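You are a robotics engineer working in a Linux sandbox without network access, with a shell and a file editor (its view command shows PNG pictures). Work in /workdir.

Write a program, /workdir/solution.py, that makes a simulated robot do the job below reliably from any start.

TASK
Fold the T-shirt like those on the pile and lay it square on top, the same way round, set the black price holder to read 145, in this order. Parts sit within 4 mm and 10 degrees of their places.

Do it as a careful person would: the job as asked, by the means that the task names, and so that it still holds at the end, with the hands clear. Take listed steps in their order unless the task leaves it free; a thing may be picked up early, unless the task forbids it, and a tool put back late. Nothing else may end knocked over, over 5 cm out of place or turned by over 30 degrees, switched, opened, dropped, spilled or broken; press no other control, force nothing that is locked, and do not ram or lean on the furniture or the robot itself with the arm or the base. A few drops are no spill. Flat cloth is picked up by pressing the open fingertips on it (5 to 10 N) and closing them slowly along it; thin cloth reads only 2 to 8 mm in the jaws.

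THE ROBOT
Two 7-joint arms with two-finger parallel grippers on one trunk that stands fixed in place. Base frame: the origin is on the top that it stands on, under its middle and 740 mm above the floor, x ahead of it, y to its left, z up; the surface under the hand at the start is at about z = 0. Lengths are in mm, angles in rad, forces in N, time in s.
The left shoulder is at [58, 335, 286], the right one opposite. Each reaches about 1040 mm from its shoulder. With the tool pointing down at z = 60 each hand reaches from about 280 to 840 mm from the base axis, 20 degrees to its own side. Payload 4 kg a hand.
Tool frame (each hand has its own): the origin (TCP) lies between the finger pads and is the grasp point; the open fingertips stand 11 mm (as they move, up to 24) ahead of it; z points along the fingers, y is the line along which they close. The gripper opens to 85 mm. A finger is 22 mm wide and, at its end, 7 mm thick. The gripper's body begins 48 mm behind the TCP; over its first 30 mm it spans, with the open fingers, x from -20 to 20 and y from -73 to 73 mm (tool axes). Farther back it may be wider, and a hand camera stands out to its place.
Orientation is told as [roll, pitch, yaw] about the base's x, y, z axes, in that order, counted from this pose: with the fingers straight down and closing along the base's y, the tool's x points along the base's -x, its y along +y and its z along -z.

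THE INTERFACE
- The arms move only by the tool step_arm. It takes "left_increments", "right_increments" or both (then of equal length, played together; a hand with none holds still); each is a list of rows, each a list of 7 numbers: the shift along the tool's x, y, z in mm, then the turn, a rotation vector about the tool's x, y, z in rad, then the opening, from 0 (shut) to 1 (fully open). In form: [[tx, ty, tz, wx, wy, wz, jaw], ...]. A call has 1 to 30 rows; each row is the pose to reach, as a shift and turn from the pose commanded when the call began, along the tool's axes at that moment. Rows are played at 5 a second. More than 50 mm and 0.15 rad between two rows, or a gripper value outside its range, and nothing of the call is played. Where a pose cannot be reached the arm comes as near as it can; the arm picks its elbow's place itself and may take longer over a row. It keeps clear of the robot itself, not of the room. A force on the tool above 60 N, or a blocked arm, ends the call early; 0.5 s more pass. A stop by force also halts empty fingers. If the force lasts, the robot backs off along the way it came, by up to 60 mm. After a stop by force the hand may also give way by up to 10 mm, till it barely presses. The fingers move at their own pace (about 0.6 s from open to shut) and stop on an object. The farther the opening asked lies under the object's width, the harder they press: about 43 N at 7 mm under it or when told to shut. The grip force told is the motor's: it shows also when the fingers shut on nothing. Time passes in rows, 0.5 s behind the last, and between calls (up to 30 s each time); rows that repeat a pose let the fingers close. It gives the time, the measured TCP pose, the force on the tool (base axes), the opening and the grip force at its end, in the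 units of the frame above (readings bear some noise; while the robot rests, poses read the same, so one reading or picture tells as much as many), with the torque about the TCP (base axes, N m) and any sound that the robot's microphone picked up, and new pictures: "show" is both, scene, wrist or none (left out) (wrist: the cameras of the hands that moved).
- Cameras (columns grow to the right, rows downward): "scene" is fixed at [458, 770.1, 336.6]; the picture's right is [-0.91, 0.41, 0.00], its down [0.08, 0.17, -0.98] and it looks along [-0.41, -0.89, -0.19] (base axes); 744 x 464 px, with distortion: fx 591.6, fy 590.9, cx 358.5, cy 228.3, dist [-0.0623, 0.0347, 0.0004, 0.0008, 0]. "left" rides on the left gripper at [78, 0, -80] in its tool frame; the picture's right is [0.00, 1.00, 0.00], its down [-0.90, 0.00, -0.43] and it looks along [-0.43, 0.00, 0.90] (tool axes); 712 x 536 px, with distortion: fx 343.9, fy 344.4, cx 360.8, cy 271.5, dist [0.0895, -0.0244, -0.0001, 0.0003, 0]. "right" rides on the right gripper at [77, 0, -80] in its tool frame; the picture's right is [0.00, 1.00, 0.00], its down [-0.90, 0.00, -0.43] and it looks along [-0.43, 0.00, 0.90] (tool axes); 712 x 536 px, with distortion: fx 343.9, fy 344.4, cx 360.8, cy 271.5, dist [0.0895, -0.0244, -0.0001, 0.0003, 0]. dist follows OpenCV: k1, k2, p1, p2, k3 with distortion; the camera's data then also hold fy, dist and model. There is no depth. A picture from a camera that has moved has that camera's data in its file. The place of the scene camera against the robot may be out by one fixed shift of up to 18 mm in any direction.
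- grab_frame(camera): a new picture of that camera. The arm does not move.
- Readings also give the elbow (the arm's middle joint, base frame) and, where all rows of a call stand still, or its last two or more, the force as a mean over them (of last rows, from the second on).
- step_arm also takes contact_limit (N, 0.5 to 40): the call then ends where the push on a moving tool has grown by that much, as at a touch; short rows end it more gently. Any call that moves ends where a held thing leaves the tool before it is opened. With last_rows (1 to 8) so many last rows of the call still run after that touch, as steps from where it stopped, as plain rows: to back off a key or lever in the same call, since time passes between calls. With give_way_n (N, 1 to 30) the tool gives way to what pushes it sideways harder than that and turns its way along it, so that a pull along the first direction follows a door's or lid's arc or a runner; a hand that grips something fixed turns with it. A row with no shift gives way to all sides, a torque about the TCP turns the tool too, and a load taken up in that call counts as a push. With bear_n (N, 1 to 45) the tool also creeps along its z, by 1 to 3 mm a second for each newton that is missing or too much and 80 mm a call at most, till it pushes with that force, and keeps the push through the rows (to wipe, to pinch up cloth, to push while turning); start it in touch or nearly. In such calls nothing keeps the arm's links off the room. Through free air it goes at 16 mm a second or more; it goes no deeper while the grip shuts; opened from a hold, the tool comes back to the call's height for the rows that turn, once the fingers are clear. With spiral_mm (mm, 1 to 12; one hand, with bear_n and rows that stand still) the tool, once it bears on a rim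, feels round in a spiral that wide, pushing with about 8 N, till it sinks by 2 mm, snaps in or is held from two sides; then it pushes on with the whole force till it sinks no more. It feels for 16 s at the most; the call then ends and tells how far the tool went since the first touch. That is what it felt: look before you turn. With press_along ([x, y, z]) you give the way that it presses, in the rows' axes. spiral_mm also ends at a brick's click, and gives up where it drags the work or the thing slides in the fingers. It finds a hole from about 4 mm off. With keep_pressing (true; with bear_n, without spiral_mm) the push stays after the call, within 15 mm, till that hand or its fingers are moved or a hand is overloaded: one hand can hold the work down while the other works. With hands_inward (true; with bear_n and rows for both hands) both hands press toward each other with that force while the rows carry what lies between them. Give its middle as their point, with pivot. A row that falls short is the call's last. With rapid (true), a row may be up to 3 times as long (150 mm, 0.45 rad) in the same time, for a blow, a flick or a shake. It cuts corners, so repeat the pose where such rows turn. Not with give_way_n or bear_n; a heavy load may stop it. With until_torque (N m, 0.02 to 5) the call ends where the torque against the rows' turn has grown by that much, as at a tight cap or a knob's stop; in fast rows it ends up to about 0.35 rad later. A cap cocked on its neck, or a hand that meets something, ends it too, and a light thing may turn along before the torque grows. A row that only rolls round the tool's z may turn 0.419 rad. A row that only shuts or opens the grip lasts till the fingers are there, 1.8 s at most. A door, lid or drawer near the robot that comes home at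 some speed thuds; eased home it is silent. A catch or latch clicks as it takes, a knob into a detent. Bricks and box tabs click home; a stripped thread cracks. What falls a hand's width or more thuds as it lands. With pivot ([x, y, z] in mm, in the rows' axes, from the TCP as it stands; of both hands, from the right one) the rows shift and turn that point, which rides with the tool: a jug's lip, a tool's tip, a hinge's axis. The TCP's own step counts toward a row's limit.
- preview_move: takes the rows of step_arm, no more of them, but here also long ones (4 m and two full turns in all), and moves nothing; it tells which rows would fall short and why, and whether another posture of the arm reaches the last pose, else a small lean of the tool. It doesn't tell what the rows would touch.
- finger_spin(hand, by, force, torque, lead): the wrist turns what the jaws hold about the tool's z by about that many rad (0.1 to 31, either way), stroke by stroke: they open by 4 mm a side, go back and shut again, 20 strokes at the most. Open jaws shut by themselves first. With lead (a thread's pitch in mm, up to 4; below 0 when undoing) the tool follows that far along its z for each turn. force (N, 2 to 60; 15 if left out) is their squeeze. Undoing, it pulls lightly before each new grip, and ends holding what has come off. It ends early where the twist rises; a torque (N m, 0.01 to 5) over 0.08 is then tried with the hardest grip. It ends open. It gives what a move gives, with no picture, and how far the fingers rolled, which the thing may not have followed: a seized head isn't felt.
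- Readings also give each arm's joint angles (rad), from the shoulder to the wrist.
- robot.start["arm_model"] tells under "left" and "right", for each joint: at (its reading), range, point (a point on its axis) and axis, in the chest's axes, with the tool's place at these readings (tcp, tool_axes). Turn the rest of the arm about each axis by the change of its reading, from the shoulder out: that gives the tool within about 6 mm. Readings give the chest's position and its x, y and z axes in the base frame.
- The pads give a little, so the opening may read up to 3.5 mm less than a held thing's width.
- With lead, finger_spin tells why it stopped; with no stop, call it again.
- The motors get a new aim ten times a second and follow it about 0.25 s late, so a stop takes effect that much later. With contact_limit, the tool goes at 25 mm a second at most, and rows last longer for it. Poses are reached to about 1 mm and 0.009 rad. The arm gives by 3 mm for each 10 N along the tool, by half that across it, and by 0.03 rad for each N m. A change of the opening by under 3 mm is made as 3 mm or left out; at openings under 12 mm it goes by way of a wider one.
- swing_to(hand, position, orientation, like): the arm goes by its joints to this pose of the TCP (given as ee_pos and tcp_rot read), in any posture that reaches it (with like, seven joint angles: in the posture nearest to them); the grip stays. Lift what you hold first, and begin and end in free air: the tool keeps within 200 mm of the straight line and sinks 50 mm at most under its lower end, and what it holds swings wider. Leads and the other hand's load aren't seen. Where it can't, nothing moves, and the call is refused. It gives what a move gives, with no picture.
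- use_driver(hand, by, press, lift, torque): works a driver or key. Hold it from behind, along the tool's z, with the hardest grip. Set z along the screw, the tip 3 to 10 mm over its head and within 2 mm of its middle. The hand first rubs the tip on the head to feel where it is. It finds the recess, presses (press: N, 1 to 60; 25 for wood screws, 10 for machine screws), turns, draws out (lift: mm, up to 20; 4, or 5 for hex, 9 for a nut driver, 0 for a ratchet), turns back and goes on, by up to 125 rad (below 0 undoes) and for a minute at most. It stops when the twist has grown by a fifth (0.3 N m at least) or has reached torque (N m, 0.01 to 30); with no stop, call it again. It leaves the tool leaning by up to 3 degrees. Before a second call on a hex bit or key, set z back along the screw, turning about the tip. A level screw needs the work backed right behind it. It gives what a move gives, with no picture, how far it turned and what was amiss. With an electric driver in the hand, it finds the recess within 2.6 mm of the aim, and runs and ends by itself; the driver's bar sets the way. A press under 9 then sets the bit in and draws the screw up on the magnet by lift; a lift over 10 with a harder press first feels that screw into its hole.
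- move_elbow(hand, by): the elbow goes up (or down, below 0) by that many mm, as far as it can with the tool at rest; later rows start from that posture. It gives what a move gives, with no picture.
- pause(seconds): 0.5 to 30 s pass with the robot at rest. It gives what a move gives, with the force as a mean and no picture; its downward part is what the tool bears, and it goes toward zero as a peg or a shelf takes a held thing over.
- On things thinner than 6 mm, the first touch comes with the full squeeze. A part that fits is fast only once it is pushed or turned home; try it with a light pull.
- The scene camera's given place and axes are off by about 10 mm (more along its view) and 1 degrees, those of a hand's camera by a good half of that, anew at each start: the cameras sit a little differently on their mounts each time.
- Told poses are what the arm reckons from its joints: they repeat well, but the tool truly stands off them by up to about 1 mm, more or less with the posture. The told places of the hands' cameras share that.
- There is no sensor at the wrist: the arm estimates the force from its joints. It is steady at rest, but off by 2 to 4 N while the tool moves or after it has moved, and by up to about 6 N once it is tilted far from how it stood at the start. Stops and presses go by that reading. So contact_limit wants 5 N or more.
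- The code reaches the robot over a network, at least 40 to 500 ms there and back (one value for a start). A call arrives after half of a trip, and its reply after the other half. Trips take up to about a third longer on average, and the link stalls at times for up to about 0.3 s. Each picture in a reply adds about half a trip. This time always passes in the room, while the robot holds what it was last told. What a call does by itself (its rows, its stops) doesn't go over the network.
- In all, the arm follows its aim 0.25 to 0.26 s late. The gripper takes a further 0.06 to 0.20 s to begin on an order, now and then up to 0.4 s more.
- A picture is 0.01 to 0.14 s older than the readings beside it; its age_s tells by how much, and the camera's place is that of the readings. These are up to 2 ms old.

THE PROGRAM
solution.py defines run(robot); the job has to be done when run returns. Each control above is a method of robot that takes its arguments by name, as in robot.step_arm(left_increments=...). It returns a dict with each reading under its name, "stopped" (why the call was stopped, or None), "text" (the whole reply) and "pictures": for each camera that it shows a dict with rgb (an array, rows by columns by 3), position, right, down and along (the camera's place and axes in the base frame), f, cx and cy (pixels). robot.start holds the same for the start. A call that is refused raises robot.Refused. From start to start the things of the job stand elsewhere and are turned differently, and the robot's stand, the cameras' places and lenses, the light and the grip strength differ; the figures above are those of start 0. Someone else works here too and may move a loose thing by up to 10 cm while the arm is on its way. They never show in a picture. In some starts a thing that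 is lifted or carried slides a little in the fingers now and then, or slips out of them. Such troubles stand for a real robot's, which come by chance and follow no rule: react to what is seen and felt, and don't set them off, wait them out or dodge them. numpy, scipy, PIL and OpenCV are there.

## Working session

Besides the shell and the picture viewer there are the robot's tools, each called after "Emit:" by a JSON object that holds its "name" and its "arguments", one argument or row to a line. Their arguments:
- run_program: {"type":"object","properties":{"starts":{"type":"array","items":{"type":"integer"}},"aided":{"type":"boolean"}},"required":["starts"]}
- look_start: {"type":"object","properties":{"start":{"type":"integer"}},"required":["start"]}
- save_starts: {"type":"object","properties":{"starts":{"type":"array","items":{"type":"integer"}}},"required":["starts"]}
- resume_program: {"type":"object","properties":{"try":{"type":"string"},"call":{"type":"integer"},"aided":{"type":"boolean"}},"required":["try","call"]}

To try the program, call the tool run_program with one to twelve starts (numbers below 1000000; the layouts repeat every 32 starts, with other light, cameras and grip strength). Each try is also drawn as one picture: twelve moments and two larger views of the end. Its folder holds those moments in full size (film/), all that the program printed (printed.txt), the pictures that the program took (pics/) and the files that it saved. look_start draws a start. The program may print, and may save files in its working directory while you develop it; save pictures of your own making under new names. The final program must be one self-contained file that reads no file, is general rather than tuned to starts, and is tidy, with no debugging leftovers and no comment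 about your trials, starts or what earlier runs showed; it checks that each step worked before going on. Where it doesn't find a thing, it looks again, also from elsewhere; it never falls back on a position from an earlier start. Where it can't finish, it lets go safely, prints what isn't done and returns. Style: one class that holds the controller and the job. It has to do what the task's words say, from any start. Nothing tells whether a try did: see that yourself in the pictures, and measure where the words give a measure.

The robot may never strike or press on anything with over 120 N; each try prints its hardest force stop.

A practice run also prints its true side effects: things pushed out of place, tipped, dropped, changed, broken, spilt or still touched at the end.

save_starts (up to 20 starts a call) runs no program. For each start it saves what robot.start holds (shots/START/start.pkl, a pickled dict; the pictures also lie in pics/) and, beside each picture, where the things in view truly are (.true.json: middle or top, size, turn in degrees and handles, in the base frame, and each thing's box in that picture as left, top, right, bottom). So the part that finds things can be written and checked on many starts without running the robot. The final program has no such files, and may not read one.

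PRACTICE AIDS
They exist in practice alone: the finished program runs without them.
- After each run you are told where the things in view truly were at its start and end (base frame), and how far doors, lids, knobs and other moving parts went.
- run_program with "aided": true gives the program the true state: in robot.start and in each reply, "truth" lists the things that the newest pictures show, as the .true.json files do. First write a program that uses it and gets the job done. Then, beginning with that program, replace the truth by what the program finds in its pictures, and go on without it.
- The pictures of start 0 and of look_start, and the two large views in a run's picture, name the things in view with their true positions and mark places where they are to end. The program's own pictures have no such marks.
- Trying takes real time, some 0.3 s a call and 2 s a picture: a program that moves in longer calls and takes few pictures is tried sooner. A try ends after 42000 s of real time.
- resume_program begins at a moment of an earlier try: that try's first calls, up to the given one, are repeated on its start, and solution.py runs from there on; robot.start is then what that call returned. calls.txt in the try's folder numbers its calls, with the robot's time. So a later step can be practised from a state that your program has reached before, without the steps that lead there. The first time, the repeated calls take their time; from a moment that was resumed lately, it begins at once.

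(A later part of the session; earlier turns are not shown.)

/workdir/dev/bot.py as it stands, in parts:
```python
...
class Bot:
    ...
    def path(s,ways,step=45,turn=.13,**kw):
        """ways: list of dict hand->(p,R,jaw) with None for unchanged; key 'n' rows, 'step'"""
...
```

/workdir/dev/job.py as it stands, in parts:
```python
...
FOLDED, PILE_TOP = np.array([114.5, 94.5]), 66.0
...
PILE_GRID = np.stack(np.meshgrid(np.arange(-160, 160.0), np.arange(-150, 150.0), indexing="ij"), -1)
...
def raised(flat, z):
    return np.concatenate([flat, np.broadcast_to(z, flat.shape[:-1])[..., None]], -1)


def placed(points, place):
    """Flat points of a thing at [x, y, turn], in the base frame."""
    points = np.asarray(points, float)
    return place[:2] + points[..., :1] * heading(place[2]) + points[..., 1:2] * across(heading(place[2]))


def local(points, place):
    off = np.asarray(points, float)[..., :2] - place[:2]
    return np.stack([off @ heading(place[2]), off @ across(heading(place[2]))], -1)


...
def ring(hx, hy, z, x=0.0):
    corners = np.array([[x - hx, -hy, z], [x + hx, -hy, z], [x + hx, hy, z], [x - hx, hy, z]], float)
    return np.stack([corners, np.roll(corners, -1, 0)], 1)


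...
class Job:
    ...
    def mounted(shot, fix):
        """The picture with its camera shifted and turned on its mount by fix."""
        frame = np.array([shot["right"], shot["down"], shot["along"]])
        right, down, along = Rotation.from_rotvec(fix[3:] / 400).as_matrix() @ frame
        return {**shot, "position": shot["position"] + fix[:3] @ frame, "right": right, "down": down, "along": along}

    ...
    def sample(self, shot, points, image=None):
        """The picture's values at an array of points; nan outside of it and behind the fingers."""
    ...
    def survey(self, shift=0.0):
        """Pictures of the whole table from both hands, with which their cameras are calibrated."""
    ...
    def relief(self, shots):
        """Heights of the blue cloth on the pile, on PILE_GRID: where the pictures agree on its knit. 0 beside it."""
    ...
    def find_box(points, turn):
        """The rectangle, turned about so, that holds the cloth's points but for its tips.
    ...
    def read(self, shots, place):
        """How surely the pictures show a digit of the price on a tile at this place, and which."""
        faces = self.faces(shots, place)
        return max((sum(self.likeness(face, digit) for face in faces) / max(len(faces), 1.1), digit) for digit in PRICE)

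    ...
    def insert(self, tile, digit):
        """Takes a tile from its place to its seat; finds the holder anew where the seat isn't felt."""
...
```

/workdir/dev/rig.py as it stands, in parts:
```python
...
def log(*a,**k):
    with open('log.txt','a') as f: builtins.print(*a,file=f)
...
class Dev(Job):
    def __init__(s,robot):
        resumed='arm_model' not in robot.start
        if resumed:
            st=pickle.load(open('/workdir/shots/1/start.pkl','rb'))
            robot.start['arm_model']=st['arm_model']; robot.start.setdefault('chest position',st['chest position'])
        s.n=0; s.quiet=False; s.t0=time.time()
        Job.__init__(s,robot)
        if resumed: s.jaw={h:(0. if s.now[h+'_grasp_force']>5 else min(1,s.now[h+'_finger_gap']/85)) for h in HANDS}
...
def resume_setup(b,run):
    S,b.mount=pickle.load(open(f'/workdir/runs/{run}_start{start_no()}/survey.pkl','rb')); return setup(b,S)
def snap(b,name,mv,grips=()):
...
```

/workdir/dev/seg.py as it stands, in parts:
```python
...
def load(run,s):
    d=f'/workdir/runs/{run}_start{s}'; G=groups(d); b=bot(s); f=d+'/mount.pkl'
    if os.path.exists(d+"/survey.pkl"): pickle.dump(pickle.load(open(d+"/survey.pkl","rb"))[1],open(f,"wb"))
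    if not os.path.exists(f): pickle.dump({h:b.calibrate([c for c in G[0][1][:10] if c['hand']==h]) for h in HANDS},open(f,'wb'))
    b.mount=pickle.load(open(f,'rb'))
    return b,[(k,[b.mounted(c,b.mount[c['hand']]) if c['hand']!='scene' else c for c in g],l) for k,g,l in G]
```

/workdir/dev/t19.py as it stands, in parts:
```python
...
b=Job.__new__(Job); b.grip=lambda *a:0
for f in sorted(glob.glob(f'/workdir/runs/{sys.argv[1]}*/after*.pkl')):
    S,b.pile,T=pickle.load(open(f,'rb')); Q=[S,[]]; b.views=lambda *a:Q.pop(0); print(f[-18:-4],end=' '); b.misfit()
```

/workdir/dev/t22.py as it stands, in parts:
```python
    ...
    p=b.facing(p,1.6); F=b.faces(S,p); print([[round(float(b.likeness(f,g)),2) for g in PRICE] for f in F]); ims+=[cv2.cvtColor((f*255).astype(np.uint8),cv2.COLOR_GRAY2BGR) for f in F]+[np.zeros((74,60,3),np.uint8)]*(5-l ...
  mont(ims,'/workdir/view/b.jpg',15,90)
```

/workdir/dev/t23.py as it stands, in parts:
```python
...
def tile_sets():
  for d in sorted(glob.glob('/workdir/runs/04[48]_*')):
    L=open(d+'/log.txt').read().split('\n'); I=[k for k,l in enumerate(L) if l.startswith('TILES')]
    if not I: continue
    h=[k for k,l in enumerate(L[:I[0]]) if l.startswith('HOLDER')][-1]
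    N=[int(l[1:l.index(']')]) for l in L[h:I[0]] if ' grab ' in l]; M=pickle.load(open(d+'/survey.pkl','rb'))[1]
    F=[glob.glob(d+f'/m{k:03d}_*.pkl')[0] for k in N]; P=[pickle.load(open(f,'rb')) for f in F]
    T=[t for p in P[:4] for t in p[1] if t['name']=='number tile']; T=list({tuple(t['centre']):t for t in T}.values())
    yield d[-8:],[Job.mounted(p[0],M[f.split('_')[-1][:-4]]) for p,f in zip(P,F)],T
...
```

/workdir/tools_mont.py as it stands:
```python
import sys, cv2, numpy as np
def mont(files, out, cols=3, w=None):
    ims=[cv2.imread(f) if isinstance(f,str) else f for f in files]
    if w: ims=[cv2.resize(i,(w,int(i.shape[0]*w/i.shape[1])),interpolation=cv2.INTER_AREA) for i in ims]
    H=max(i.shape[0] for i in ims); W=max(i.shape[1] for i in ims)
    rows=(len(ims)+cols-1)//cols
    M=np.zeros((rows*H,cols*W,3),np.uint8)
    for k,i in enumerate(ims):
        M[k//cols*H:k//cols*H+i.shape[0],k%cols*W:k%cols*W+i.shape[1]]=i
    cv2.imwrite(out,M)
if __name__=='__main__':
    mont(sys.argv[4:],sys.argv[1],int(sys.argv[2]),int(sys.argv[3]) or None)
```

View /workdir/view/a.jpg

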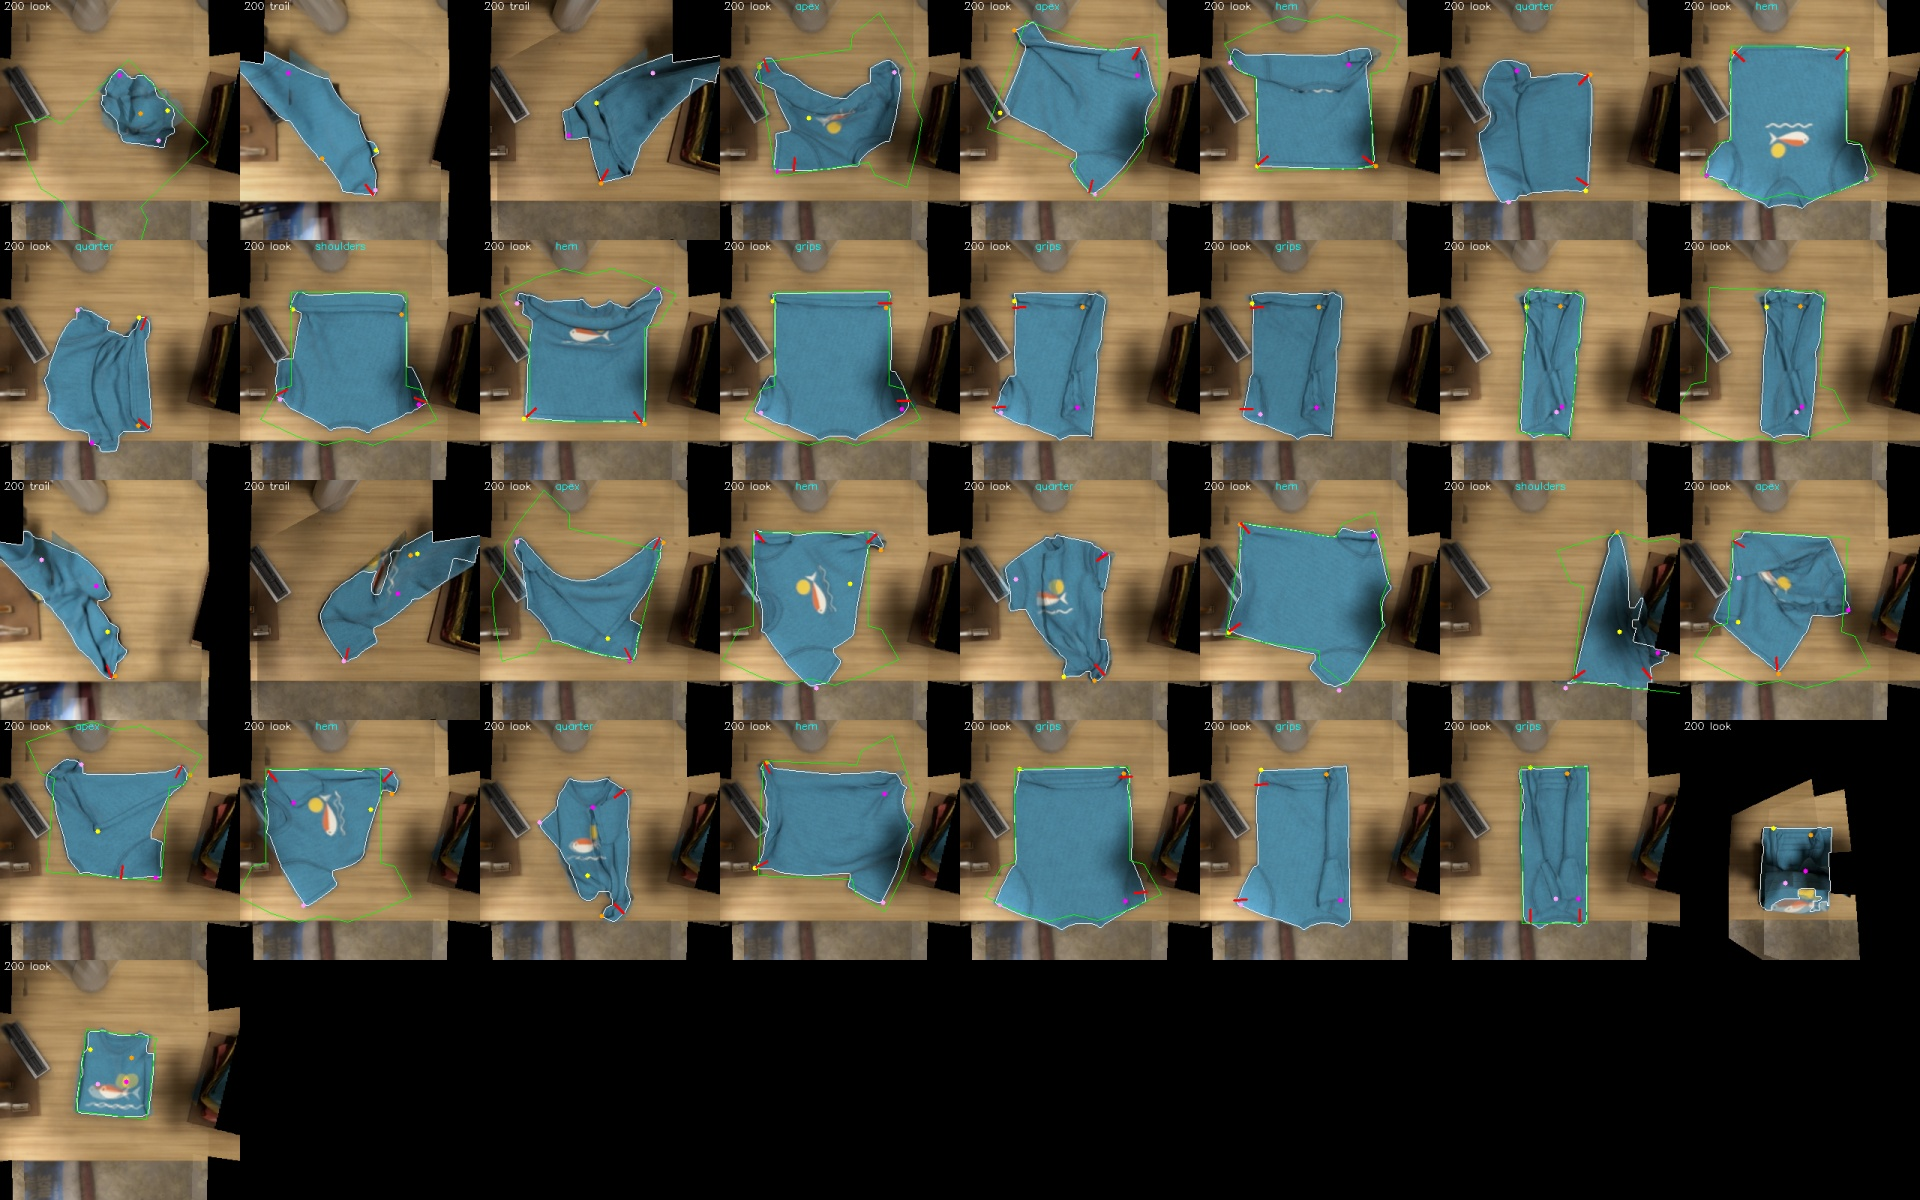

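```bash
cd /workdir && L=runs/048_start200/log.txt; n=$(grep -n 'SPAN 570' $L | cut -d: -f1); sed -n "$((n-14)),$((n+26))p" $L | cut -c1-250; for s in 207 212 214 217; do echo == $s; grep -B3 -A2 -E 'left the|slipp|lost' runs/048_start$s/log.txt | cut -c1-230; done
```

```text
[270] step t=758.4 T=6707 l[178,-113,103][-1.0,-0.0,0.0]F[-1,2,-1]g33.9 r[175,-442,104][0.72,-0.03,0.2]F[2,-1,-1]g34.4  
[271] step t=764.1 T=6711 l[373,-148,400][1.57,-0.12,-0.0]F[-1,3,-2]g83.2 r[373,-407,400][-1.57,-0.12,0.0]F[1,-1,0]g83.5  
[272] grab t=None T=6711  left
[273] grab t=None T=6712  right
FIT (np.float64(0.99), 33, np.float64(1.05328))
DO hem
pick cost 12.4 worst 0.4 l [-1.59,0.37,-0.32] [-1.61,0.5,-0.09] [-1.54,0.32,-0.34] [-1.92,0.16,-0.0] [-2.39,0.09,0.16] [-2.86,-0.03,0.25] ; r [0.71,0.07,-0.03] [0.71,0.12,0.0] [0.72,0.01,0.05] [0.23,-0.02,-0.0] [-0.26,-0.01,0.0] [-0.75,-0.0,0.0]
[274] step t=772.8 T=6720 l[155,-441,92][-1.49,0.36,-0.31]F[1,2,-2]g35.2 r[412,-474,90][0.63,0.06,-0.03]F[1,0,2]g35.5  
[275] step t=773.7 T=6721 l[147,-451,80][-1.59,0.37,-0.32]F[1,2,-2]g35.2 r[413,-477,80][0.7,0.07,-0.03]F[1,0,1]g35.5  
[276] step t=775.6 T=6730 l[150,-447,9][-1.62,0.51,-0.08]F[-1,1,2]g35.2 r[418,-479,18][0.71,0.12,-0.02]F[4,2,20]g42.4  
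[277] step t=777.8 T=6743 l[151,-449,8][-1.62,0.51,-0.08]F[0,4,6]g35.5 r[416,-480,18][0.71,0.12,-0.01]F[4,-1,8]g41.9  
[278] step t=798.6 T=6901 l[152,-452,8][-1.62,0.51,-0.08]F[1,3,8]g2.9 r[415,-479,18][0.71,0.12,-0.01]F[2,0,8]g41.6  
[279] step t=803.5 T=6936 l[401,-157,450][-2.97,-0.11,0.21]F[2,2,-3]g2.9 r[398,-400,454][-0.74,-0.01,0.0]F[1,-2,1]g33.3  
[280] step t=810.6 T=6974 l[404,6,447][-2.97,-0.11,0.21]F[-1,2,-2]g2.9 r[396,-565,457][-0.74,-0.01,0.0]F[1,0,1]g33.3  
SPAN 570.8101066553547
[281] step t=816.5 T=7013 l[174,-105,15][-2.98,-0.0,-0.0]F[1,2,0]g2.9 r[176,-446,14][-0.75,-0.28,0.02]F[1,-1,0]g33.3  
[282] step t=818.0 T=7022 l[174,-106,15][-2.98,-0.0,-0.0]F[0,2,1]g33.9 r[176,-446,15][-0.75,-0.28,0.02]F[1,-1,0]g33.6  
[283] step t=819.4 T=7026 l[175,-105,105][-2.98,-0.0,-0.0]F[-1,2,0]g33.9 r[176,-446,104][-0.75,-0.19,0.0]F[0,-1,-1]g33.6  
[284] step t=826.5 T=7030 l[331,-137,337][0.62,-0.09,-0.0]F[-2,1,-1]g72.8 r[333,-416,337][-1.4,-0.14,-0.0]F[0,-1,0]g74.9  
[285] step t=828.7 T=7032 l[374,-147,399][1.57,-0.12,0.0]F[0,1,-1]g84.0 r[373,-407,399][-1.57,-0.12,0.0]F[0,-2,0]g84.5  
[286] grab t=None T=7033  left
[287] grab t=None T=7033  right
FIT (np.float64(0.58), 120, np.float64(0.393248))
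DO shoulders
pick cost 0.4 worst 0.0 l [-0.88,-0.0,0.0] [-0.88,-0.0,0.0] [-0.88,-0.0,0.01] [-0.88,0.02,-0.01] [-0.89,0.16,-0.0] [-0.89,0.3,-0.03] ; r [-2.47,-0.01,-0.02] [-2.47,-0.04,-0.0] [-2.46,-0.01,-0.03] [-2.48,-0.0,0.01] [-2.48,-0.0,0.0] [-2.49,-0.0,0.0]
[288] step t=834.3 T=7037 l[535,-18,81][-0.88,-0.0,0.0]F[-2,2,0]g33.6 r[538,-199,79][-2.47,-0.01,-0.02]F[1,-1,1]g33.6  
[289] step t=835.5 T=7041 l[536,-19,9][-0.88,-0.0,-0.0]F[1,1,-2]g33.9 r[538,-199,9][-2.47,-0.04,-0.0]F[0,-2,2]g33.6  
[290] step t=837.7 T=7062 l[536,-20,4][-0.88,0.01,-0.01]F[-2,3,8]g34.4 r[539,-199,2][-2.47,-0.04,-0.01]F[-1,-2,8]g33.9  
[291] step t=844.7 T=7147 l[536,-23,5][-0.88,0.01,-0.0]F[-2,0,8]g6.7 r[539,-198,4][-2.47,-0.05,-0.0]F[0,0,8]g7.7  
[292] step t=848.3 T=7182 l[402,-201,437][-0.88,0.34,-0.03]F[-2,1,-1]g2.9 r[400,-352,443][-2.5,0.01,0.0]F[0,0,0]g3.5  
[293] step t=850.8 T=7206 l[403,-165,436][-0.89,0.34,-0.03]F[0,-1,0]g2.9 r[400,-389,444][-2.5,0.01,0.0]F[1,1,0]g3.5 stopped in row 4 (right hand): the force on the tool changed by as much as was asked; the commanded pose now lies on the row's line, a
SPAN 223.45914895491404
[294] step t=856.1 T=7265 l[177,-171,13][-0.88,0.01,0.0]F[0,-1,0]g2.9 r[174,-385,14][-2.49,0.21,-0.4]F[0,0,1]g3.5  
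[295] step t=857.3 T=7278 l[176,-171,14][-0.89,0.0,-0.0]F[0,1,-1]g33.9 r[174,-384,15][-2.5,0.21,-0.4]F[0,0,0]g33.6  
[296] step t=858.6 T=7284 l[176,-171,104][-0.89,0.0,-0.0]F[0,1,-1]g33.9 r[175,-385,104][-2.5,0.14,-0.26]F[0,-1,-2]g33.6  
[297] step t=863.4 T=7288 l[374,-149,399][1.57,-0.11,0.0]F[-1,3,-1]g83.2 r[373,-409,401][-1.58,-0.12,0.0]F[0,0,-1]g84.8  
[298] grab t=None T=7288  left
[299] grab t=None T=7289  right
FIT (np.float64(0.96), 65, np.float64(0.69376))
DO apex
pick cost 4.7 worst 0.5 r [-0.26,-0.27,0.01] [-0.25,-0.33,-0.01] [-0.25,-0.26,0.0] [0.17,-0.02,-0.0] [0.59,-0.0,-0.0] [1.01,-0.0,-0.0] ; l [-1.52,0.21,0.13] [-1.52,0.23,0.07] [-1.52,0.21,0.11] [-1.1,0.21,0.04] [-0.67,0.24,-0.06] [-0.25,0.16,-0.1]
== 207
[42] step t=107.8 T=1648 r[465,-193,8][1.18,0.0,0.0]F[-1,0,0]g44.3  
[43] step t=110.0 T=1698 r[466,-193,3][1.18,-0.0,0.01]F[-1,-1,8]g42.8  
[44] step t=117.1 T=1847 r[466,-192,5][1.18,0.0,-0.0]F[-3,1,8]g2.3  
[45] step t=118.3 T=1862 l[238,-71,321][-1.23,-0.0,0.0]F[2,0,1]g3.6 r[455,-203,98][1.11,0.0,-0.0]F[-2,-1,0]g0.8 stopped in row 3 (right hand): the held thing left the tool; the commanded pose is now the measured one stopped in row
[46] step t=119.5 T=1874 r[455,-203,98][1.11,0.0,-0.0]F[-1,-1,0]g34.0  
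[47] step t=120.8 T=1887 r[455,-202,188][1.11,0.0,-0.0]F[0,0,0]g34.0  
== 212
[58] step t=165.4 T=2087 l[196,-75,9][-2.22,-0.0,0.0]F[2,0,3]g34.3 r[419,-224,8][1.36,-0.0,0.0]F[0,0,0]g34.6  
[59] step t=167.9 T=2121 l[196,-77,6][-2.22,-0.0,0.01]F[3,1,8]g34.6 r[421,-224,1][1.36,0.0,-0.0]F[-3,-2,9]g34.3  
[60] step t=175.2 T=2257 l[196,-78,8][-2.22,0.01,0.0]F[3,-1,8]g8.0 r[420,-223,2][1.36,0.0,0.0]F[-2,1,7]g2.8  
[61] step t=176.9 T=2283 l[213,-83,109][-2.28,-0.01,-0.0]F[2,-1,0]g0.0 r[412,-230,105][1.3,-0.0,0.01]F[-1,0,0]g2.8 stopped in row 4 (left hand): the held thing left the tool; the commanded pose is now the measured one stopped in r
[62] step t=178.5 T=2303 l[213,-83,109][-2.28,-0.01,-0.0]F[2,0,0]g33.9  
[63] step t=180.2 T=2325 l[213,-83,199][-2.28,-0.0,0.0]F[1,0,1]g33.9  
== 214
[105] step t=293.6 T=3129 l[544,-165,9][1.5,0.0,0.0]F[-3,-2,-1]g34.0 r[538,-305,8][-1.66,-0.0,0.0]F[0,-2,0]g34.0  
[106] step t=296.1 T=3165 l[544,-165,3][1.5,-0.0,0.0]F[-2,1,8]g34.7 r[539,-306,3][-1.66,-0.0,-0.0]F[-1,-2,8]g34.5  
[107] step t=303.4 T=3290 l[545,-166,4][1.49,-0.01,-0.0]F[-2,-2,8]g3.2 r[539,-305,4][-1.66,-0.0,-0.0]F[-3,-1,9]g6.9  
[108] step t=305.0 T=3313 l[596,-166,39][1.5,-0.01,-0.12]F[-2,0,-1]g3.2 r[590,-307,42][-1.66,-0.0,0.1]F[1,-2,-1]g0.0 stopped in row 4 (right hand): the held thing left the tool; the commanded pose is now the measured one stopped i
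[109] grab t=None T=3319  left
[110] grab t=None T=3327  right
== 217
[103] step t=295.2 T=3237 l[524,-123,8][-1.56,0.11,0.01]F[-2,0,0]g35.6 r[517,-264,8][-1.58,-0.11,0.0]F[2,-2,1]g33.1  
[104] step t=297.6 T=3269 l[525,-125,3][-1.56,0.12,0.0]F[-2,2,7]g34.5 r[517,-263,5][-1.58,-0.11,0.0]F[2,-2,7]g33.5  
[105] step t=304.9 T=3386 l[524,-126,4][-1.56,0.12,-0.0]F[-2,0,8]g8.5 r[517,-263,6][-1.58,-0.11,0.0]F[1,0,8]g6.8  
[106] step t=306.3 T=3404 l[569,-122,40][-1.58,0.12,0.11]F[-2,0,0]g0.0 r[562,-261,42][-1.58,-0.11,0.06]F[3,-2,0]g0.0 stopped in row 3 (right hand): the held thing left the tool; the commanded pose is now the measured one stopped i
[107] grab t=None T=3405  left
[108] grab t=None T=3406  right
--
[174] step t=500.8 T=4956 l[183,-49,1][-2.43,0.0,0.0]F[1,1,8]g34.8 r[172,-306,10][-0.82,-0.59,-0.02]F[1,-1,9]g34.1  
[175] step t=508.2 T=5059 l[183,-51,2][-2.43,0.01,0.01]F[0,0,8]g8.5 r[173,-307,10][-0.83,-0.59,-0.02]F[4,-1,8]g7.2  
[176] step t=512.7 T=5114 l[400,-90,452][-2.39,0.0,0.11]F[0,1,-1]g7.5 r[399,-319,456][-0.78,0.01,-0.0]F[1,-3,0]g4.4  
[177] step t=514.7 T=5137 l[400,-58,451][-2.39,-0.0,0.11]F[1,0,-1]g0.0 r[399,-352,457][-0.78,0.01,-0.0]F[2,-1,-1]g4.4 stopped in row 3 (left hand): the held thing left the tool; the commanded pose is now the measured one stopped i
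[178] step t=516.1 T=5151 l[400,-58,451][-2.39,-0.0,0.11]F[1,0,-1]g34.1  
[179] step t=517.5 T=5164 l[400,-58,541][-2.4,0.01,0.29]F[0,2,-2]g34.1  
--
[274] step t=795.4 T=6892 l[447,5,1][-0.31,0.0,-0.01]F[-2,-1,7]g34.1 r[473,-382,2][0.54,-0.0,0.0]F[-2,-2,8]g34.8  
[275] step t=802.7 T=6963 l[447,4,2][-0.31,0.01,-0.01]F[-1,-1,8]g2.3 r[474,-382,4][0.54,0.01,0.0]F[2,1,8]g8.8  
[276] step t=806.2 T=6990 l[401,-22,439][-0.38,0.01,-0.0]F[0,1,-2]g2.3 r[400,-387,441][0.47,0.0,-0.0]F[2,0,0]g7.5  
[277] step t=809.6 T=7015 l[401,44,439][-0.38,0.01,-0.0]F[0,0,0]g2.3 r[400,-454,441][0.47,-0.0,-0.0]F[2,-2,0]g0.0 stopped in row 6 (right hand): the held thing left the tool; the commanded pose is now the measured one stopped in r
[278] step t=811.0 T=7023 r[400,-454,441][0.47,-0.0,-0.0]F[2,-2,0]g34.1  
[279] step t=812.6 T=7033 r[400,-454,531][0.44,0.11,-0.11]F[1,-1,0]g34.1  
```

```bash
cd /workdir && python3 - <<'E'
import pickle,glob,cv2
from tools_mont import mont
ims=[]
for n in ('m273_right','m287_right','m286_left','m299_right'):
    c,T,now=pickle.load(open(f'runs/048_start200/{n}.pkl','rb')); ims.append(c['rgb'][...,::-1].copy())
    print(n,[(t['name'][:12],t['centre'],t['yaw'],t['tilt']) for t in T if 'centre' in t and 'yaw' in t])
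mont(ims,'view/a.jpg',2,712)
E
sed -n 276,281p runs/048_start200/calls.txt | cut -c1-300; ls runs/048_start200/film
```

```text
m273_right [('price holder', [270.0, -497.0, 18.0], -146.0, 2), ('number tile', [425.0, -513.0, 35.0], 93.0, 0), ('number tile', [367.0, -556.0, 35.0], 93.0, 0), ('number tile', [429.0, -593.0, 35.0], 93.0, 0), ('folded t-shi', [358.0, 62.0, 58.0], 76.0, 0), ('folded t-shi', [362.0, 61.0, 37.0], 77.0, 0), ('number board', [352.0, -557.0, 8.0], 94.0, 0)]
m287_right [('price holder', [260.0, -500.0, 18.0], -145.0, 2), ('number tile', [408.0, -512.0, 35.0], 95.0, 14), ('number tile', [352.0, -557.0, 35.0], 95.0, 14), ('number tile', [415.0, -592.0, 35.0], 95.0, 14), ('folded t-shi', [341.0, 62.0, 58.0], 56.0, 0), ('folded t-shi', [346.0, 60.0, 37.0], 58.0, 0), ('number board', [343.0, -557.0, 8.0], 95.0, 0)]
m286_left [('price holder', [260.0, -500.0, 18.0], -145.0, 2), ('number tile', [408.0, -512.0, 35.0], 95.0, 14), ('number tile', [352.0, -557.0, 35.0], 95.0, 14), ('number tile', [415.0, -592.0, 35.0], 95.0, 14), ('folded t-shi', [341.0, 62.0, 58.0], 56.0, 0), ('folded t-shi', [346.0, 60.0, 37.0], 58.0, 0), ('number board', [343.0, -557.0, 8.0], 95.0, 0)]
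m299_right [('price holder', [260.0, -500.0, 18.0], -145.0, 2), ('number tile', [408.0, -512.0, 35.0], 95.0, 14), ('number tile', [352.0, -557.0, 35.0], 95.0, 14), ('number tile', [415.0, -592.0, 35.0], 95.0, 14), ('folded t-shi', [341.0, 62.0, 58.0], 56.0, 0), ('folded t-shi', [346.0, 60.0, 37.0], 58.0, 0), ('number board', [343.0, -557.0, 8.0], 95.0, 0)]
276 775.6 s step_arm
277 777.8 s step_arm
278 798.6 s step_arm
279 803.5 s step_arm
280 810.6 s step_arm
281 816.5 s step_arm
00_0s.png
01_73s.png
02_113s.png
03_197s.png
04_321s.png
05_461s.png
06_716s.png
07_940s.png
08_1162s.png
09_1442s.png
10_1689s.png
11_1985s.png
```

View /workdir/view/a.jpg

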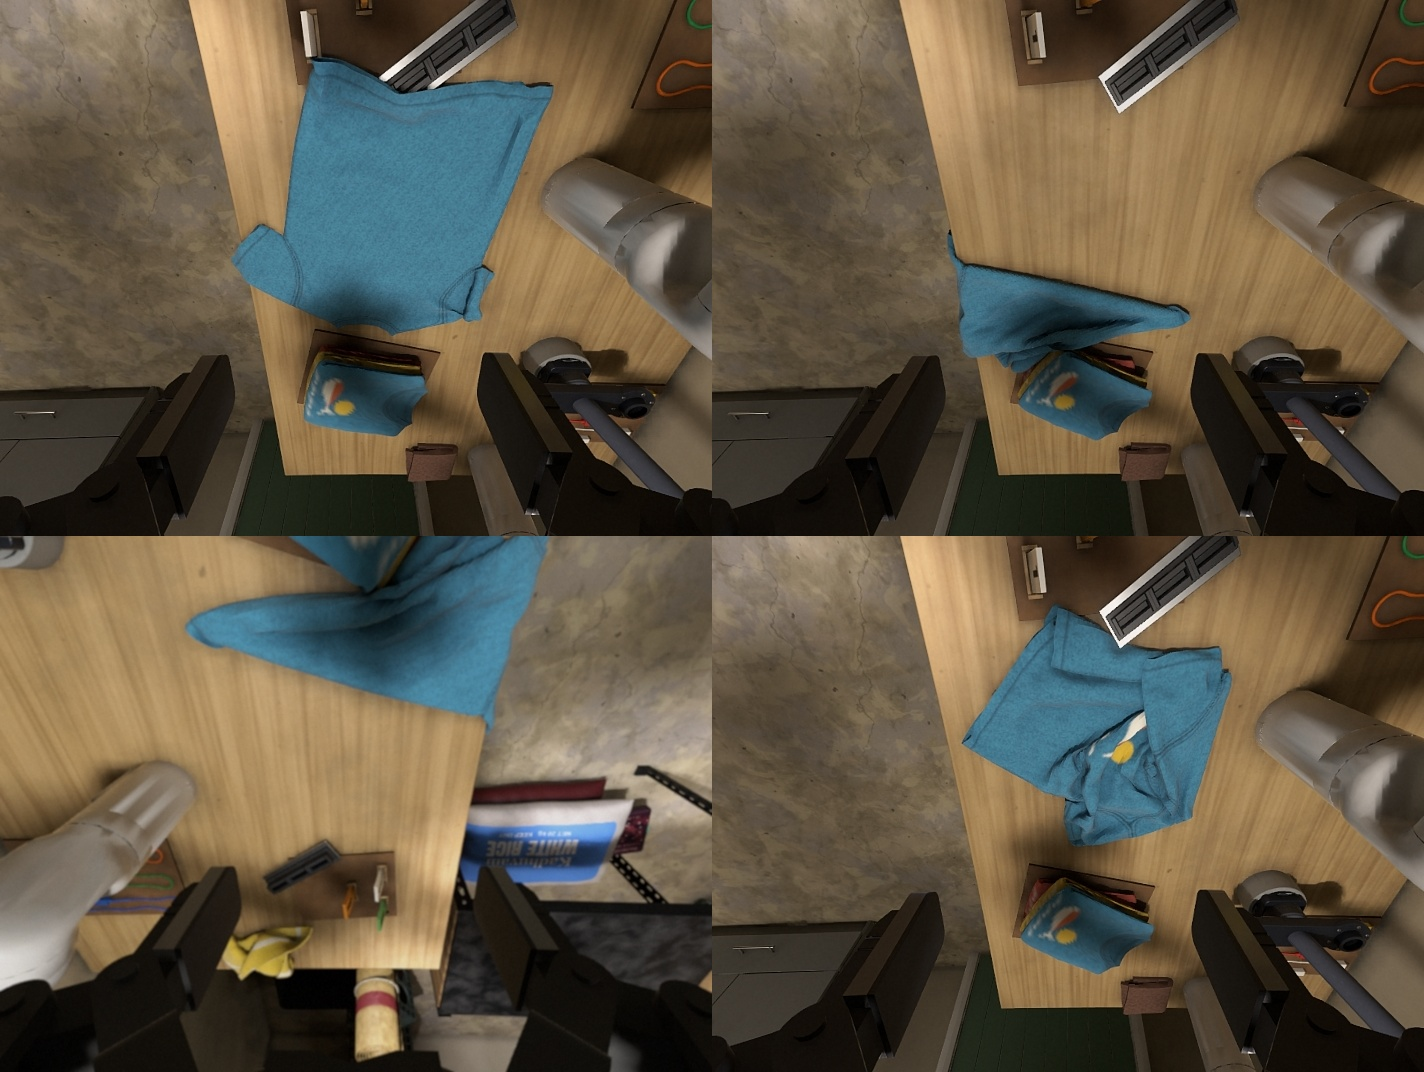

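```bash
cd /workdir && cat > dev/t30.py <<'E'
import re,glob,sys,numpy as np,collections
R=[]
for d in sorted(glob.glob(f'/workdir/runs/{sys.argv[1]}_*')):
    held={}; last={}; step=''; ng=0
    for l in open(d+'/log.txt'):
        if l.startswith('DO'): step=l.split()[1]
        if l.startswith(('STRIP')): step='STRIP'; ng=1
        if l.startswith(('PACKET','CYCLE','LAID')): step='x'; ng=0
        if l.startswith('HOLDER'): break
        if not l.startswith('['): continue
        for h,x,y,z,g in re.findall(r' ([lr])\[(-?\d+),(-?\d+),(-?\d+)\]\[[^]]*\]F\[[^]]*\]g([\d.]+)',l):
            g=float(g)
            if h in held:
                if 'left the tool' in l and (('left hand): the held' in l)==(h=='l') or g<1.4): held[h]['lost']=True; held[h]['at']=len(held[h]['g'])
                if g>20 or held[h].get('lost'): R.append(held.pop(h))
                else: held[h]['g'].append(g)
            elif g<20 and last.get(h,0)>20: held[h]=dict(run=d[-3:],step='shoulder' if ng else step,g=[g],z=int(z),n=l.split(']')[0][1:])
            last[h]=g
print(len(R))
for lo,hi in((0,1.4),(1.4,2.5),(2.5,4),(4,5.5),(5.5,6.5),(6.5,7.5),(7.5,9),(9,20)):
    S=[r for r in R if lo<=r['g'][0]<hi and r['step']!='x']; print(lo,hi,len(S),sum('lost' in r for r in S),[(r['run'],r['step'],r['at']) for r in S if 'lost' in r])
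print([(r['run'],r['g'][:3],'L' if 'lost' in r else '') for r in R if r['step']=='shoulder'])
E
python3 dev/t30.py '04[478]' | sed "s/'//g"
```

```text
628
0 1.4 29 0 []
1.4 2.5 48 1 [(207, , 1)]
2.5 4 229 0 []
4 5.5 90 0 []
5.5 6.5 42 0 []
6.5 7.5 47 3 [(161, apex, 1), (214, shoulder, 1), (217, shoulder, 1)]
7.5 9 80 4 [(212, apex, 1), (217, shoulder, 1), (217, hem, 2), (217, shoulders, 2)]
9 20 0 0 []
[(166, [3.3, 3.3, 3.3], ), (166, [3.3, 2.6, 2.6], ), (170, [4.4, 4.4, 4.4], ), (170, [2.0, 2.0, 1.6], ), (172, [0.0], ), (172, [6.7, 2.9, 2.9], ), (172, [7.7, 3.2, 3.2], ), (174, [3.2, 3.2, 3.2], ), (174, [1.9, 1.9, 1.9], ), (176, [5.6, 4.3, 4.3], ), (176, [3.6, 3.3, 3.3], ), (177, [6.5, 3.6, 3.6], ), (177, [2.9, 2.4, 2.4], ), (181, [2.3, 2.3, 2.3], ), (181, [6.4, 5.5, 5.5], ), (192, [1.5, 1.5, 1.5], ), (192, [3.2, 3.2, 3.2], ), (193, [7.5, 3.2, 3.2], ), (193, [3.2, 3.2, 3.2], ), (195, [1.9, 1.9, 1.9], ), (195, [5.3, 1.9, 1.9], ), (200, [2.4, 2.4, 2.4], ), (200, [2.4, 2.4, 2.4], ), (203, [3.6, 3.2, 3.2], ), (203, [2.9, 2.3, 2.3], ), (207, [4.8, 3.1, 3.1], ), (207, [3.1, 2.7, 2.7], ), (207, [2.3, 2.3, 2.3], ), (207, [2.7, 2.3, 2.3], ), (210, [4.0, 3.6, 3.6], ), (210, [8.3, 2.2, 2.2], ), (210, [4.0, 3.2, 3.2], ), (210, [7.9, 3.2, 3.2], ), (212, [3.1, 3.1, 2.8], ), (212, [8.4, 2.4, 2.4], ), (214, [6.9], L), (214, [3.2, 3.2, 3.2], ), (214, [6.9, 3.7, 3.7], ), (214, [8.5, 2.8, 2.8], ), (217, [8.5], L), (217, [6.8], L), (217, [8.8, 3.6, 3.6], ), (217, [8.1, 2.0, 2.0], ), (218, [8.4, 3.6, 3.6], ), (218, [2.4, 2.0, 2.0], ), (221, [8.1, 2.9, 2.9], ), (221, [8.5, 2.3, 2.3], )]
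```

```bash
cd /workdir/dev && cat > t31.py <<'E'
import glob
from rig import *
sys.path.insert(0,'..')
from tools_mont import mont
b=Job.__new__(Job); ims=[]
for f in sorted(glob.glob(f'/workdir/runs/{sys.argv[1]}*/after*.pkl')):
    S,b.pile,T=pickle.load(open(f,'rb')); H=b.relief(S); pts=PILE_GRID[::2,::2][H[::2,::2]>0]
    pl,half,fill,ex=b.find_box(pts,0.); out=abs(local(pts,pl))-half
    name=f.split('start')[1][:-4].replace('/after','/'); print(name,pl.round(2),(2*half).round(),round(fill,2),out.max(0).round())
    P=raised(placed(PILE_GRID,b.pile),cv2.medianBlur(np.where(H>0,H,PILE_TOP).astype(np.uint8),15)); im=np.nan_to_num(np.nanmedian([b.sample(s,P) for s in S],0)); im=np.clip(im*150/np.median(im[...,2][H>0]),0,255).astype(np.uint8)[...,::-1].copy()
    cv2.rectangle(im,(150-94,160-114),(150+94,160+114),(0,255,0)); q=placed(ring(*half,0)[:,0,:2],pl); cv2.polylines(im,[np.c_[q[:,1]+150,q[:,0]+160].astype(np.int32)],True,(0,0,255))
    cv2.drawContours(im,cv2.findContours((H>0).astype(np.uint8),0,1)[0],-1,(255,255,255),1); cv2.putText(im,name,(2,14),0,.5,(255,255,255)); ims.append(im)
mont(ims,'/workdir/view/b.jpg',6,320)
E
python3 t31.py '04[678]'
```

```text
9/1 [ 1.77 -0.54 -0.05] [215. 187.] 0.96 [14. 13.]
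9/2 [-0.7   0.84  0.1 ] [210. 199.] 0.95 [10.  9.]
166/1 [ 1.19  6.7  -0.02] [231. 226.] 0.95 [14.  8.]
170/1 [2.96 1.39 0.01] [215. 199.] 0.97 [13.  9.]
172/1 [ 4.99 -2.91 -0.08] [231. 215.] 0.95 [11. 10.]
174/1 [-1.  1.  0.] [219. 211.] 0.95 [ 9. 12.]
176/1 [ 2.78  3.49 -0.04] [226. 196.] 0.96 [10. 11.]
177/1 [ 2.82  0.71 -0.07] [228. 209.] 0.96 [11.  9.]
181/1 [ 7.9  -2.14 -0.09] [222. 215.] 0.94 [12. 21.]
192/1 [-6. -3.  0.] [217. 189.] 0.96 [ 7. 14.]
193/1 [-1.75  6.68  0.07] [232. 193.] 0.97 [10.  8.]
195/1 [-3.  5.  0.] [215. 189.] 0.96 [10. 10.]
200/1 [-4.  2.  0.] [213. 196.] 0.95 [14.  8.]
203/1 [-2.  7.  0.] [226. 194.] 0.96 [15. 14.]
207/1 [-4.29 -0.33 -0.05] [210. 188.] 0.98 [8. 5.]
207/2 [-1.99 -0.09 -0.07] [214. 178.] 0.95 [12. 17.]
210/1 [ -0.93 -12.5    0.02] [215. 215.] 0.94 [11. 16.]
210/2 [-2. -1.  0.] [213. 198.] 0.96 [10. 16.]
212/1 [-4.  1.  0.] [217. 189.] 0.96 [ 9. 10.]
214/1 [-3.82 -3.69  0.02] [224. 193.] 0.97 [11. 10.]
217/1 [-5.62 -2.52 -0.03] [214. 200.] 0.95 [ 9. 13.]
218/1 [-2.  1.  0.] [209. 198.] 0.97 [ 6. 10.]
221/1 [-4.93 -2.86 -0.02] [227. 200.] 0.97 [11.  7.]
```

View /workdir/view/b.jpg

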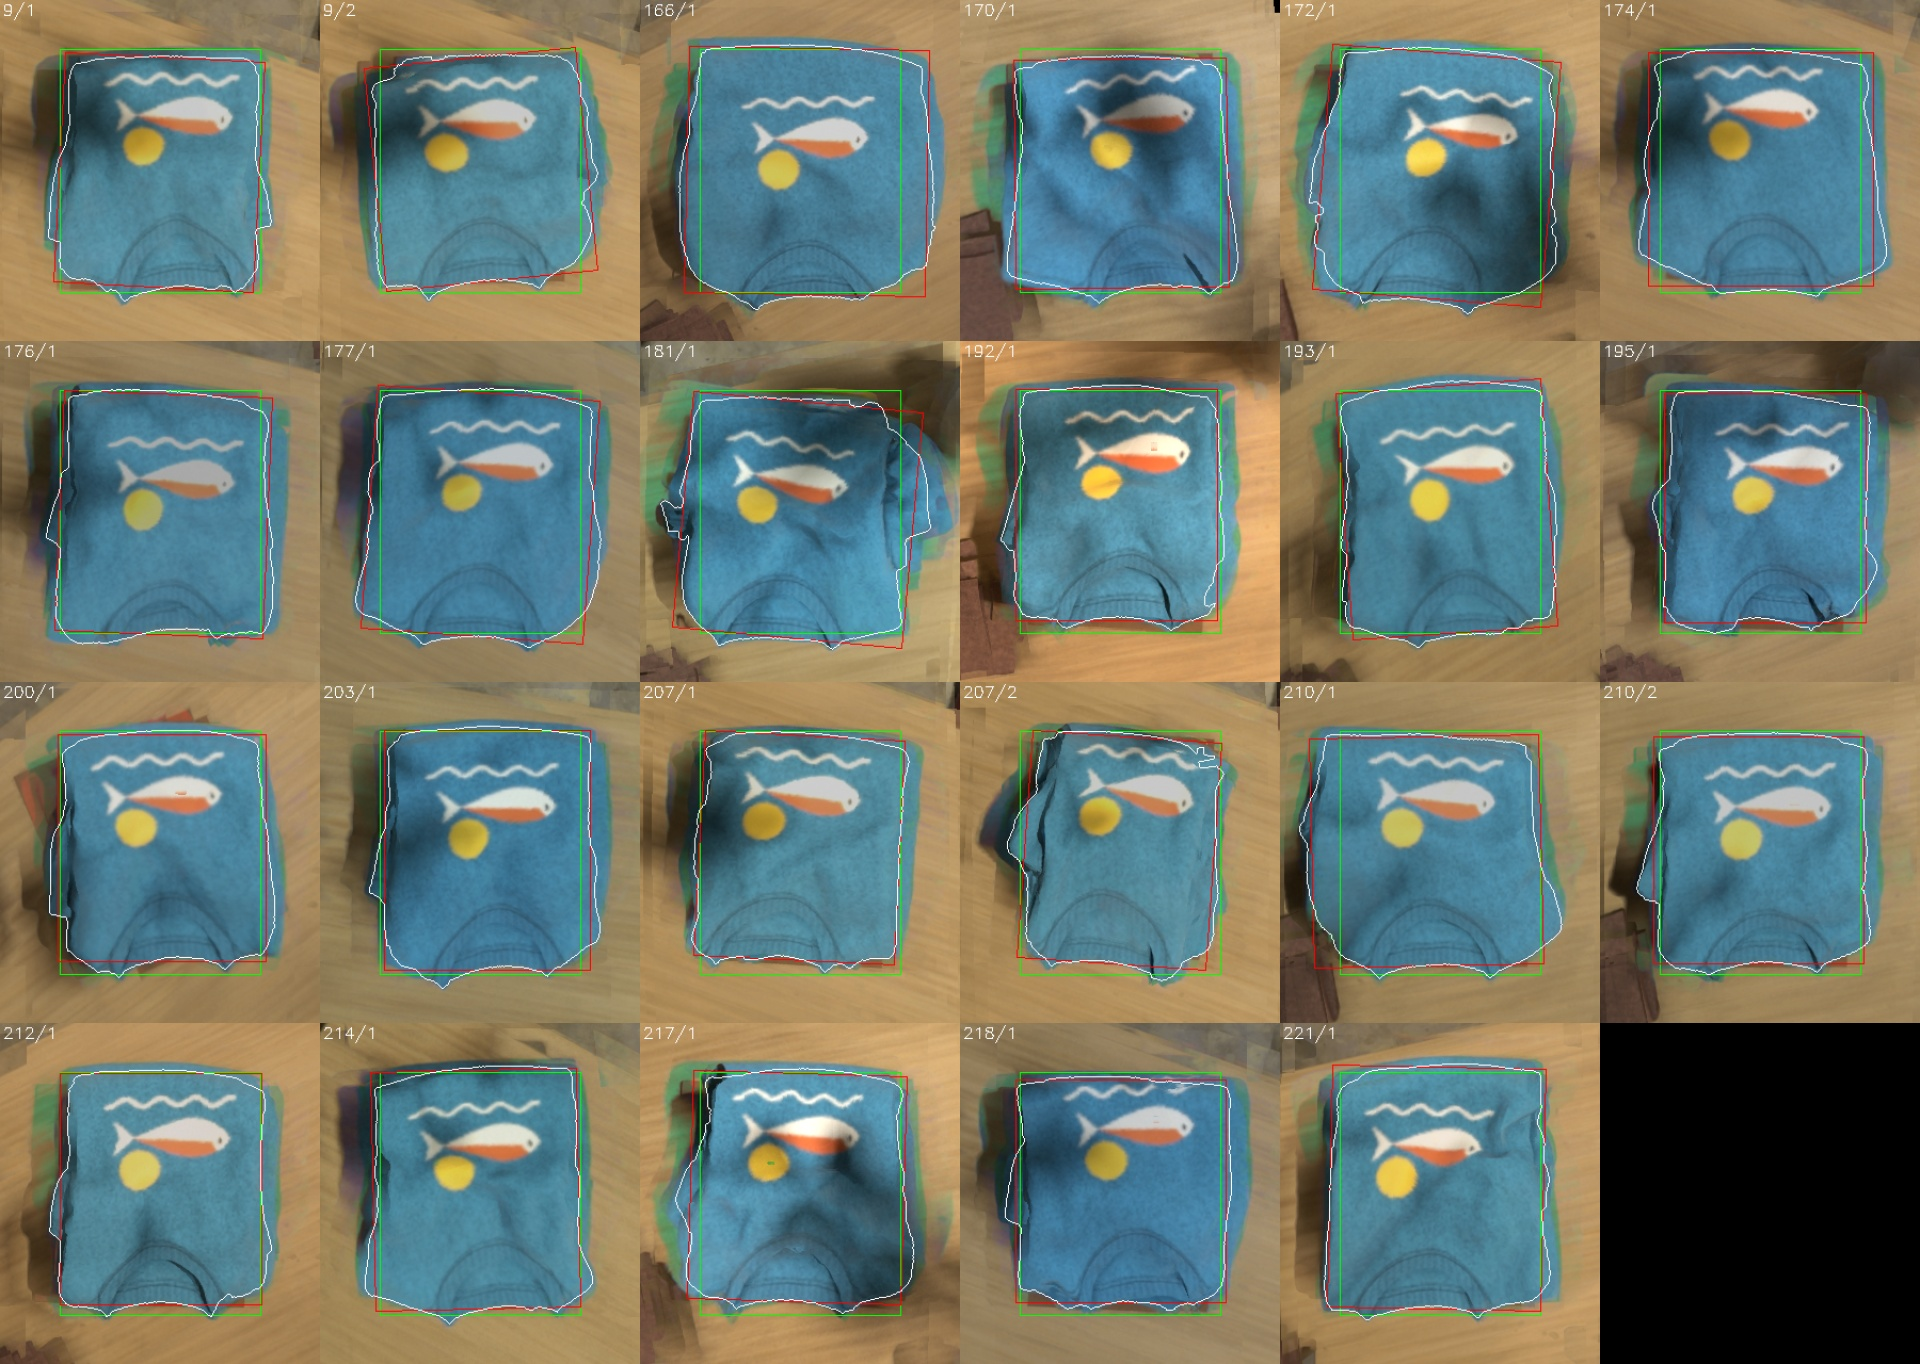

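```bash
cd /workdir/dev && grep -h VERDICT ../runs/048*/log.txt | cut -c1-230 | sed 's/\.0//g'; cat > t32.py <<'E'
import glob
from rig import *
sys.path.insert(0,'..')
from tools_mont import mont
ims=[]
for d in sorted(glob.glob(f'/workdir/runs/{sys.argv[1]}_*')):
    if sys.argv[2:] and d.split('start')[1] not in sys.argv[2:]: continue
    L=open(d+'/log.txt').read().split('\n'); M=pickle.load(open(d+'/survey.pkl','rb'))[1]
    for kind in ('STRIP','PACKET'):
        I=[k for k,l in enumerate(L) if l.startswith(kind)]
        if not I: continue
        i=I[-1]; v=[float(x) for x in L[i][L[i].index('[')+1:L[i].index(']')].split(',')]; pl=np.array(v)
        if kind=='STRIP': pl[2]+=np.pi
        N=[int(l[1:l.index(']')]) for l in L[:i] if ' grab ' in l][-2:]; F=[glob.glob(d+f'/m{k:03d}_*.pkl')[0] for k in N]
        S=[Job.mounted(pickle.load(open(f,'rb'))[0],M[f.split('_')[-1][:-4]]) for f in F]; b=Job.__new__(Job)
        G=np.stack(np.meshgrid(np.arange(-230,230.),np.arange(-140,140.),indexing='ij'),-1); V=[np.nan_to_num(b.sample(s,raised(placed(G,pl),8.))) for s in S]
        side=[(local(s['position'],pl)[1]) for s in S]; im=np.where((G[...,1:]*np.sign(side[0]-side[1])>0),V[0],V[1])
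        im=np.clip(im*150/np.median(im[200:260,100:180,2]),0,255).astype(np.uint8)[...,::-1].copy()
        for y in(-94,0,94): cv2.line(im,(140+y,0),(140+y,460),(0,255,0))
        cv2.putText(im,d.split('start')[1],(2,14),0,.5,(255,255,255)); ims.append(im)
mont(ims,'/workdir/view/b.jpg',8,240)
E
python3 t32.py 048
```

```text
VERDICT corners [[-114, 80], [-112, -102], [91, -97], [71, 93]] own [[65, 70], [32, -86], [-8, -33], [-51, 56]] neck [92, -2] 70 top 115 pile [215, -550, 58] -103
VERDICT corners [[-118, 83], [-96, -99], [107, -83], [91, 115]] own [[32, 55], [50, -59], [59, 28], [11, 99]] neck [112, 34] 70 top 111 pile [328, 86, 58] 56
VERDICT corners [[-105, 96], [-110, -85], [96, -83], [72, 99]] own [[58, 36], [27, -88], [-2, -76], [-17, 10]] neck [92, 2] 71 top 116 pile [143, -536, 58] -112
VERDICT corners [[-102, 90], [-105, -82], [90, -89], [93, 96]] own [[52, 97], [46, -67], [-14, -33], [-31, 46]] neck [96, 4] 70 top 110 pile [341, 62, 58] 56
VERDICT corners [[85, 108], [-105, 102], [-100, -84], [100, -82]] own [[51, 70], [45, -67], [1, -22], [-23, 52]] neck [107, 13] 70 top 114 pile [379, 68, 58] 99
VERDICT corners [[84, 93], [-106, 88], [-95, -98], [89, -100]] own [[33, 57], [18, -54], [2, 34], [28, 23]] neck [94, -23] 70 top 115 pile [348, 78, 58] 105
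VERDICT corners [[103, 62], [-87, 84], [-111, -66], [94, -78]] own [[52, 41], [10, -64], [41, -6], [-38, 34]] neck [100, -10] 70 top 111 pile [348, 79, 58] 106
VERDICT corners [[-94, 79], [-114, -106], [73, -121], [77, 108]] own [[68, 43], [12, -104], [54, -38], [25, 14]] neck [101, -6] 70 top 115 pile [323, 132, 58] 78
VERDICT corners [[-98, 100], [-98, -95], [94, -94], [79, 104]] own [[29, 40], [31, -96], [-1, -28], [51, 56]] neck [99, 1] 70 top 114 pile [323, 132, 58] 78
VERDICT corners [[-96, 97], [-108, -83], [98, -95], [87, 100]] own [[53, 107], [47, -70], [3, -25], [50, 2]] neck [101, -4] 70 top 113 pile [337, 92, 58] 63
VERDICT corners [[78, 107], [-126, 80], [-101, -104], [91, -106]] own [[33, 58], [37, -70], [50, 5], [-33, 77]] neck [98, 23] 70 top 119 pile [359, 130, 58] 116
VERDICT corners [[-109, 83], [-110, -90], [91, -97], [75, 109]] own [[46, 68], [56, -78], [-9, -22], [30, -11]] neck [97, -5] 70 top 115 pile [290, 98, 58] 74
VERDICT corners [[78, 97], [-109, 96], [-103, -101], [84, -88]] own [[15, 38], [20, -57], [10, 8], [2, 8]] neck [90, 24] 70 top 113 pile [374, 99, 58] 107
VERDICT corners [[-118, 86], [-90, -100], [112, -99], [80, 105]] own [[26, 47], [53, -55], [15, -31], [-5, 72]] neck [106, -12] 70 top 112 pile [386, 81, 58] 74
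```

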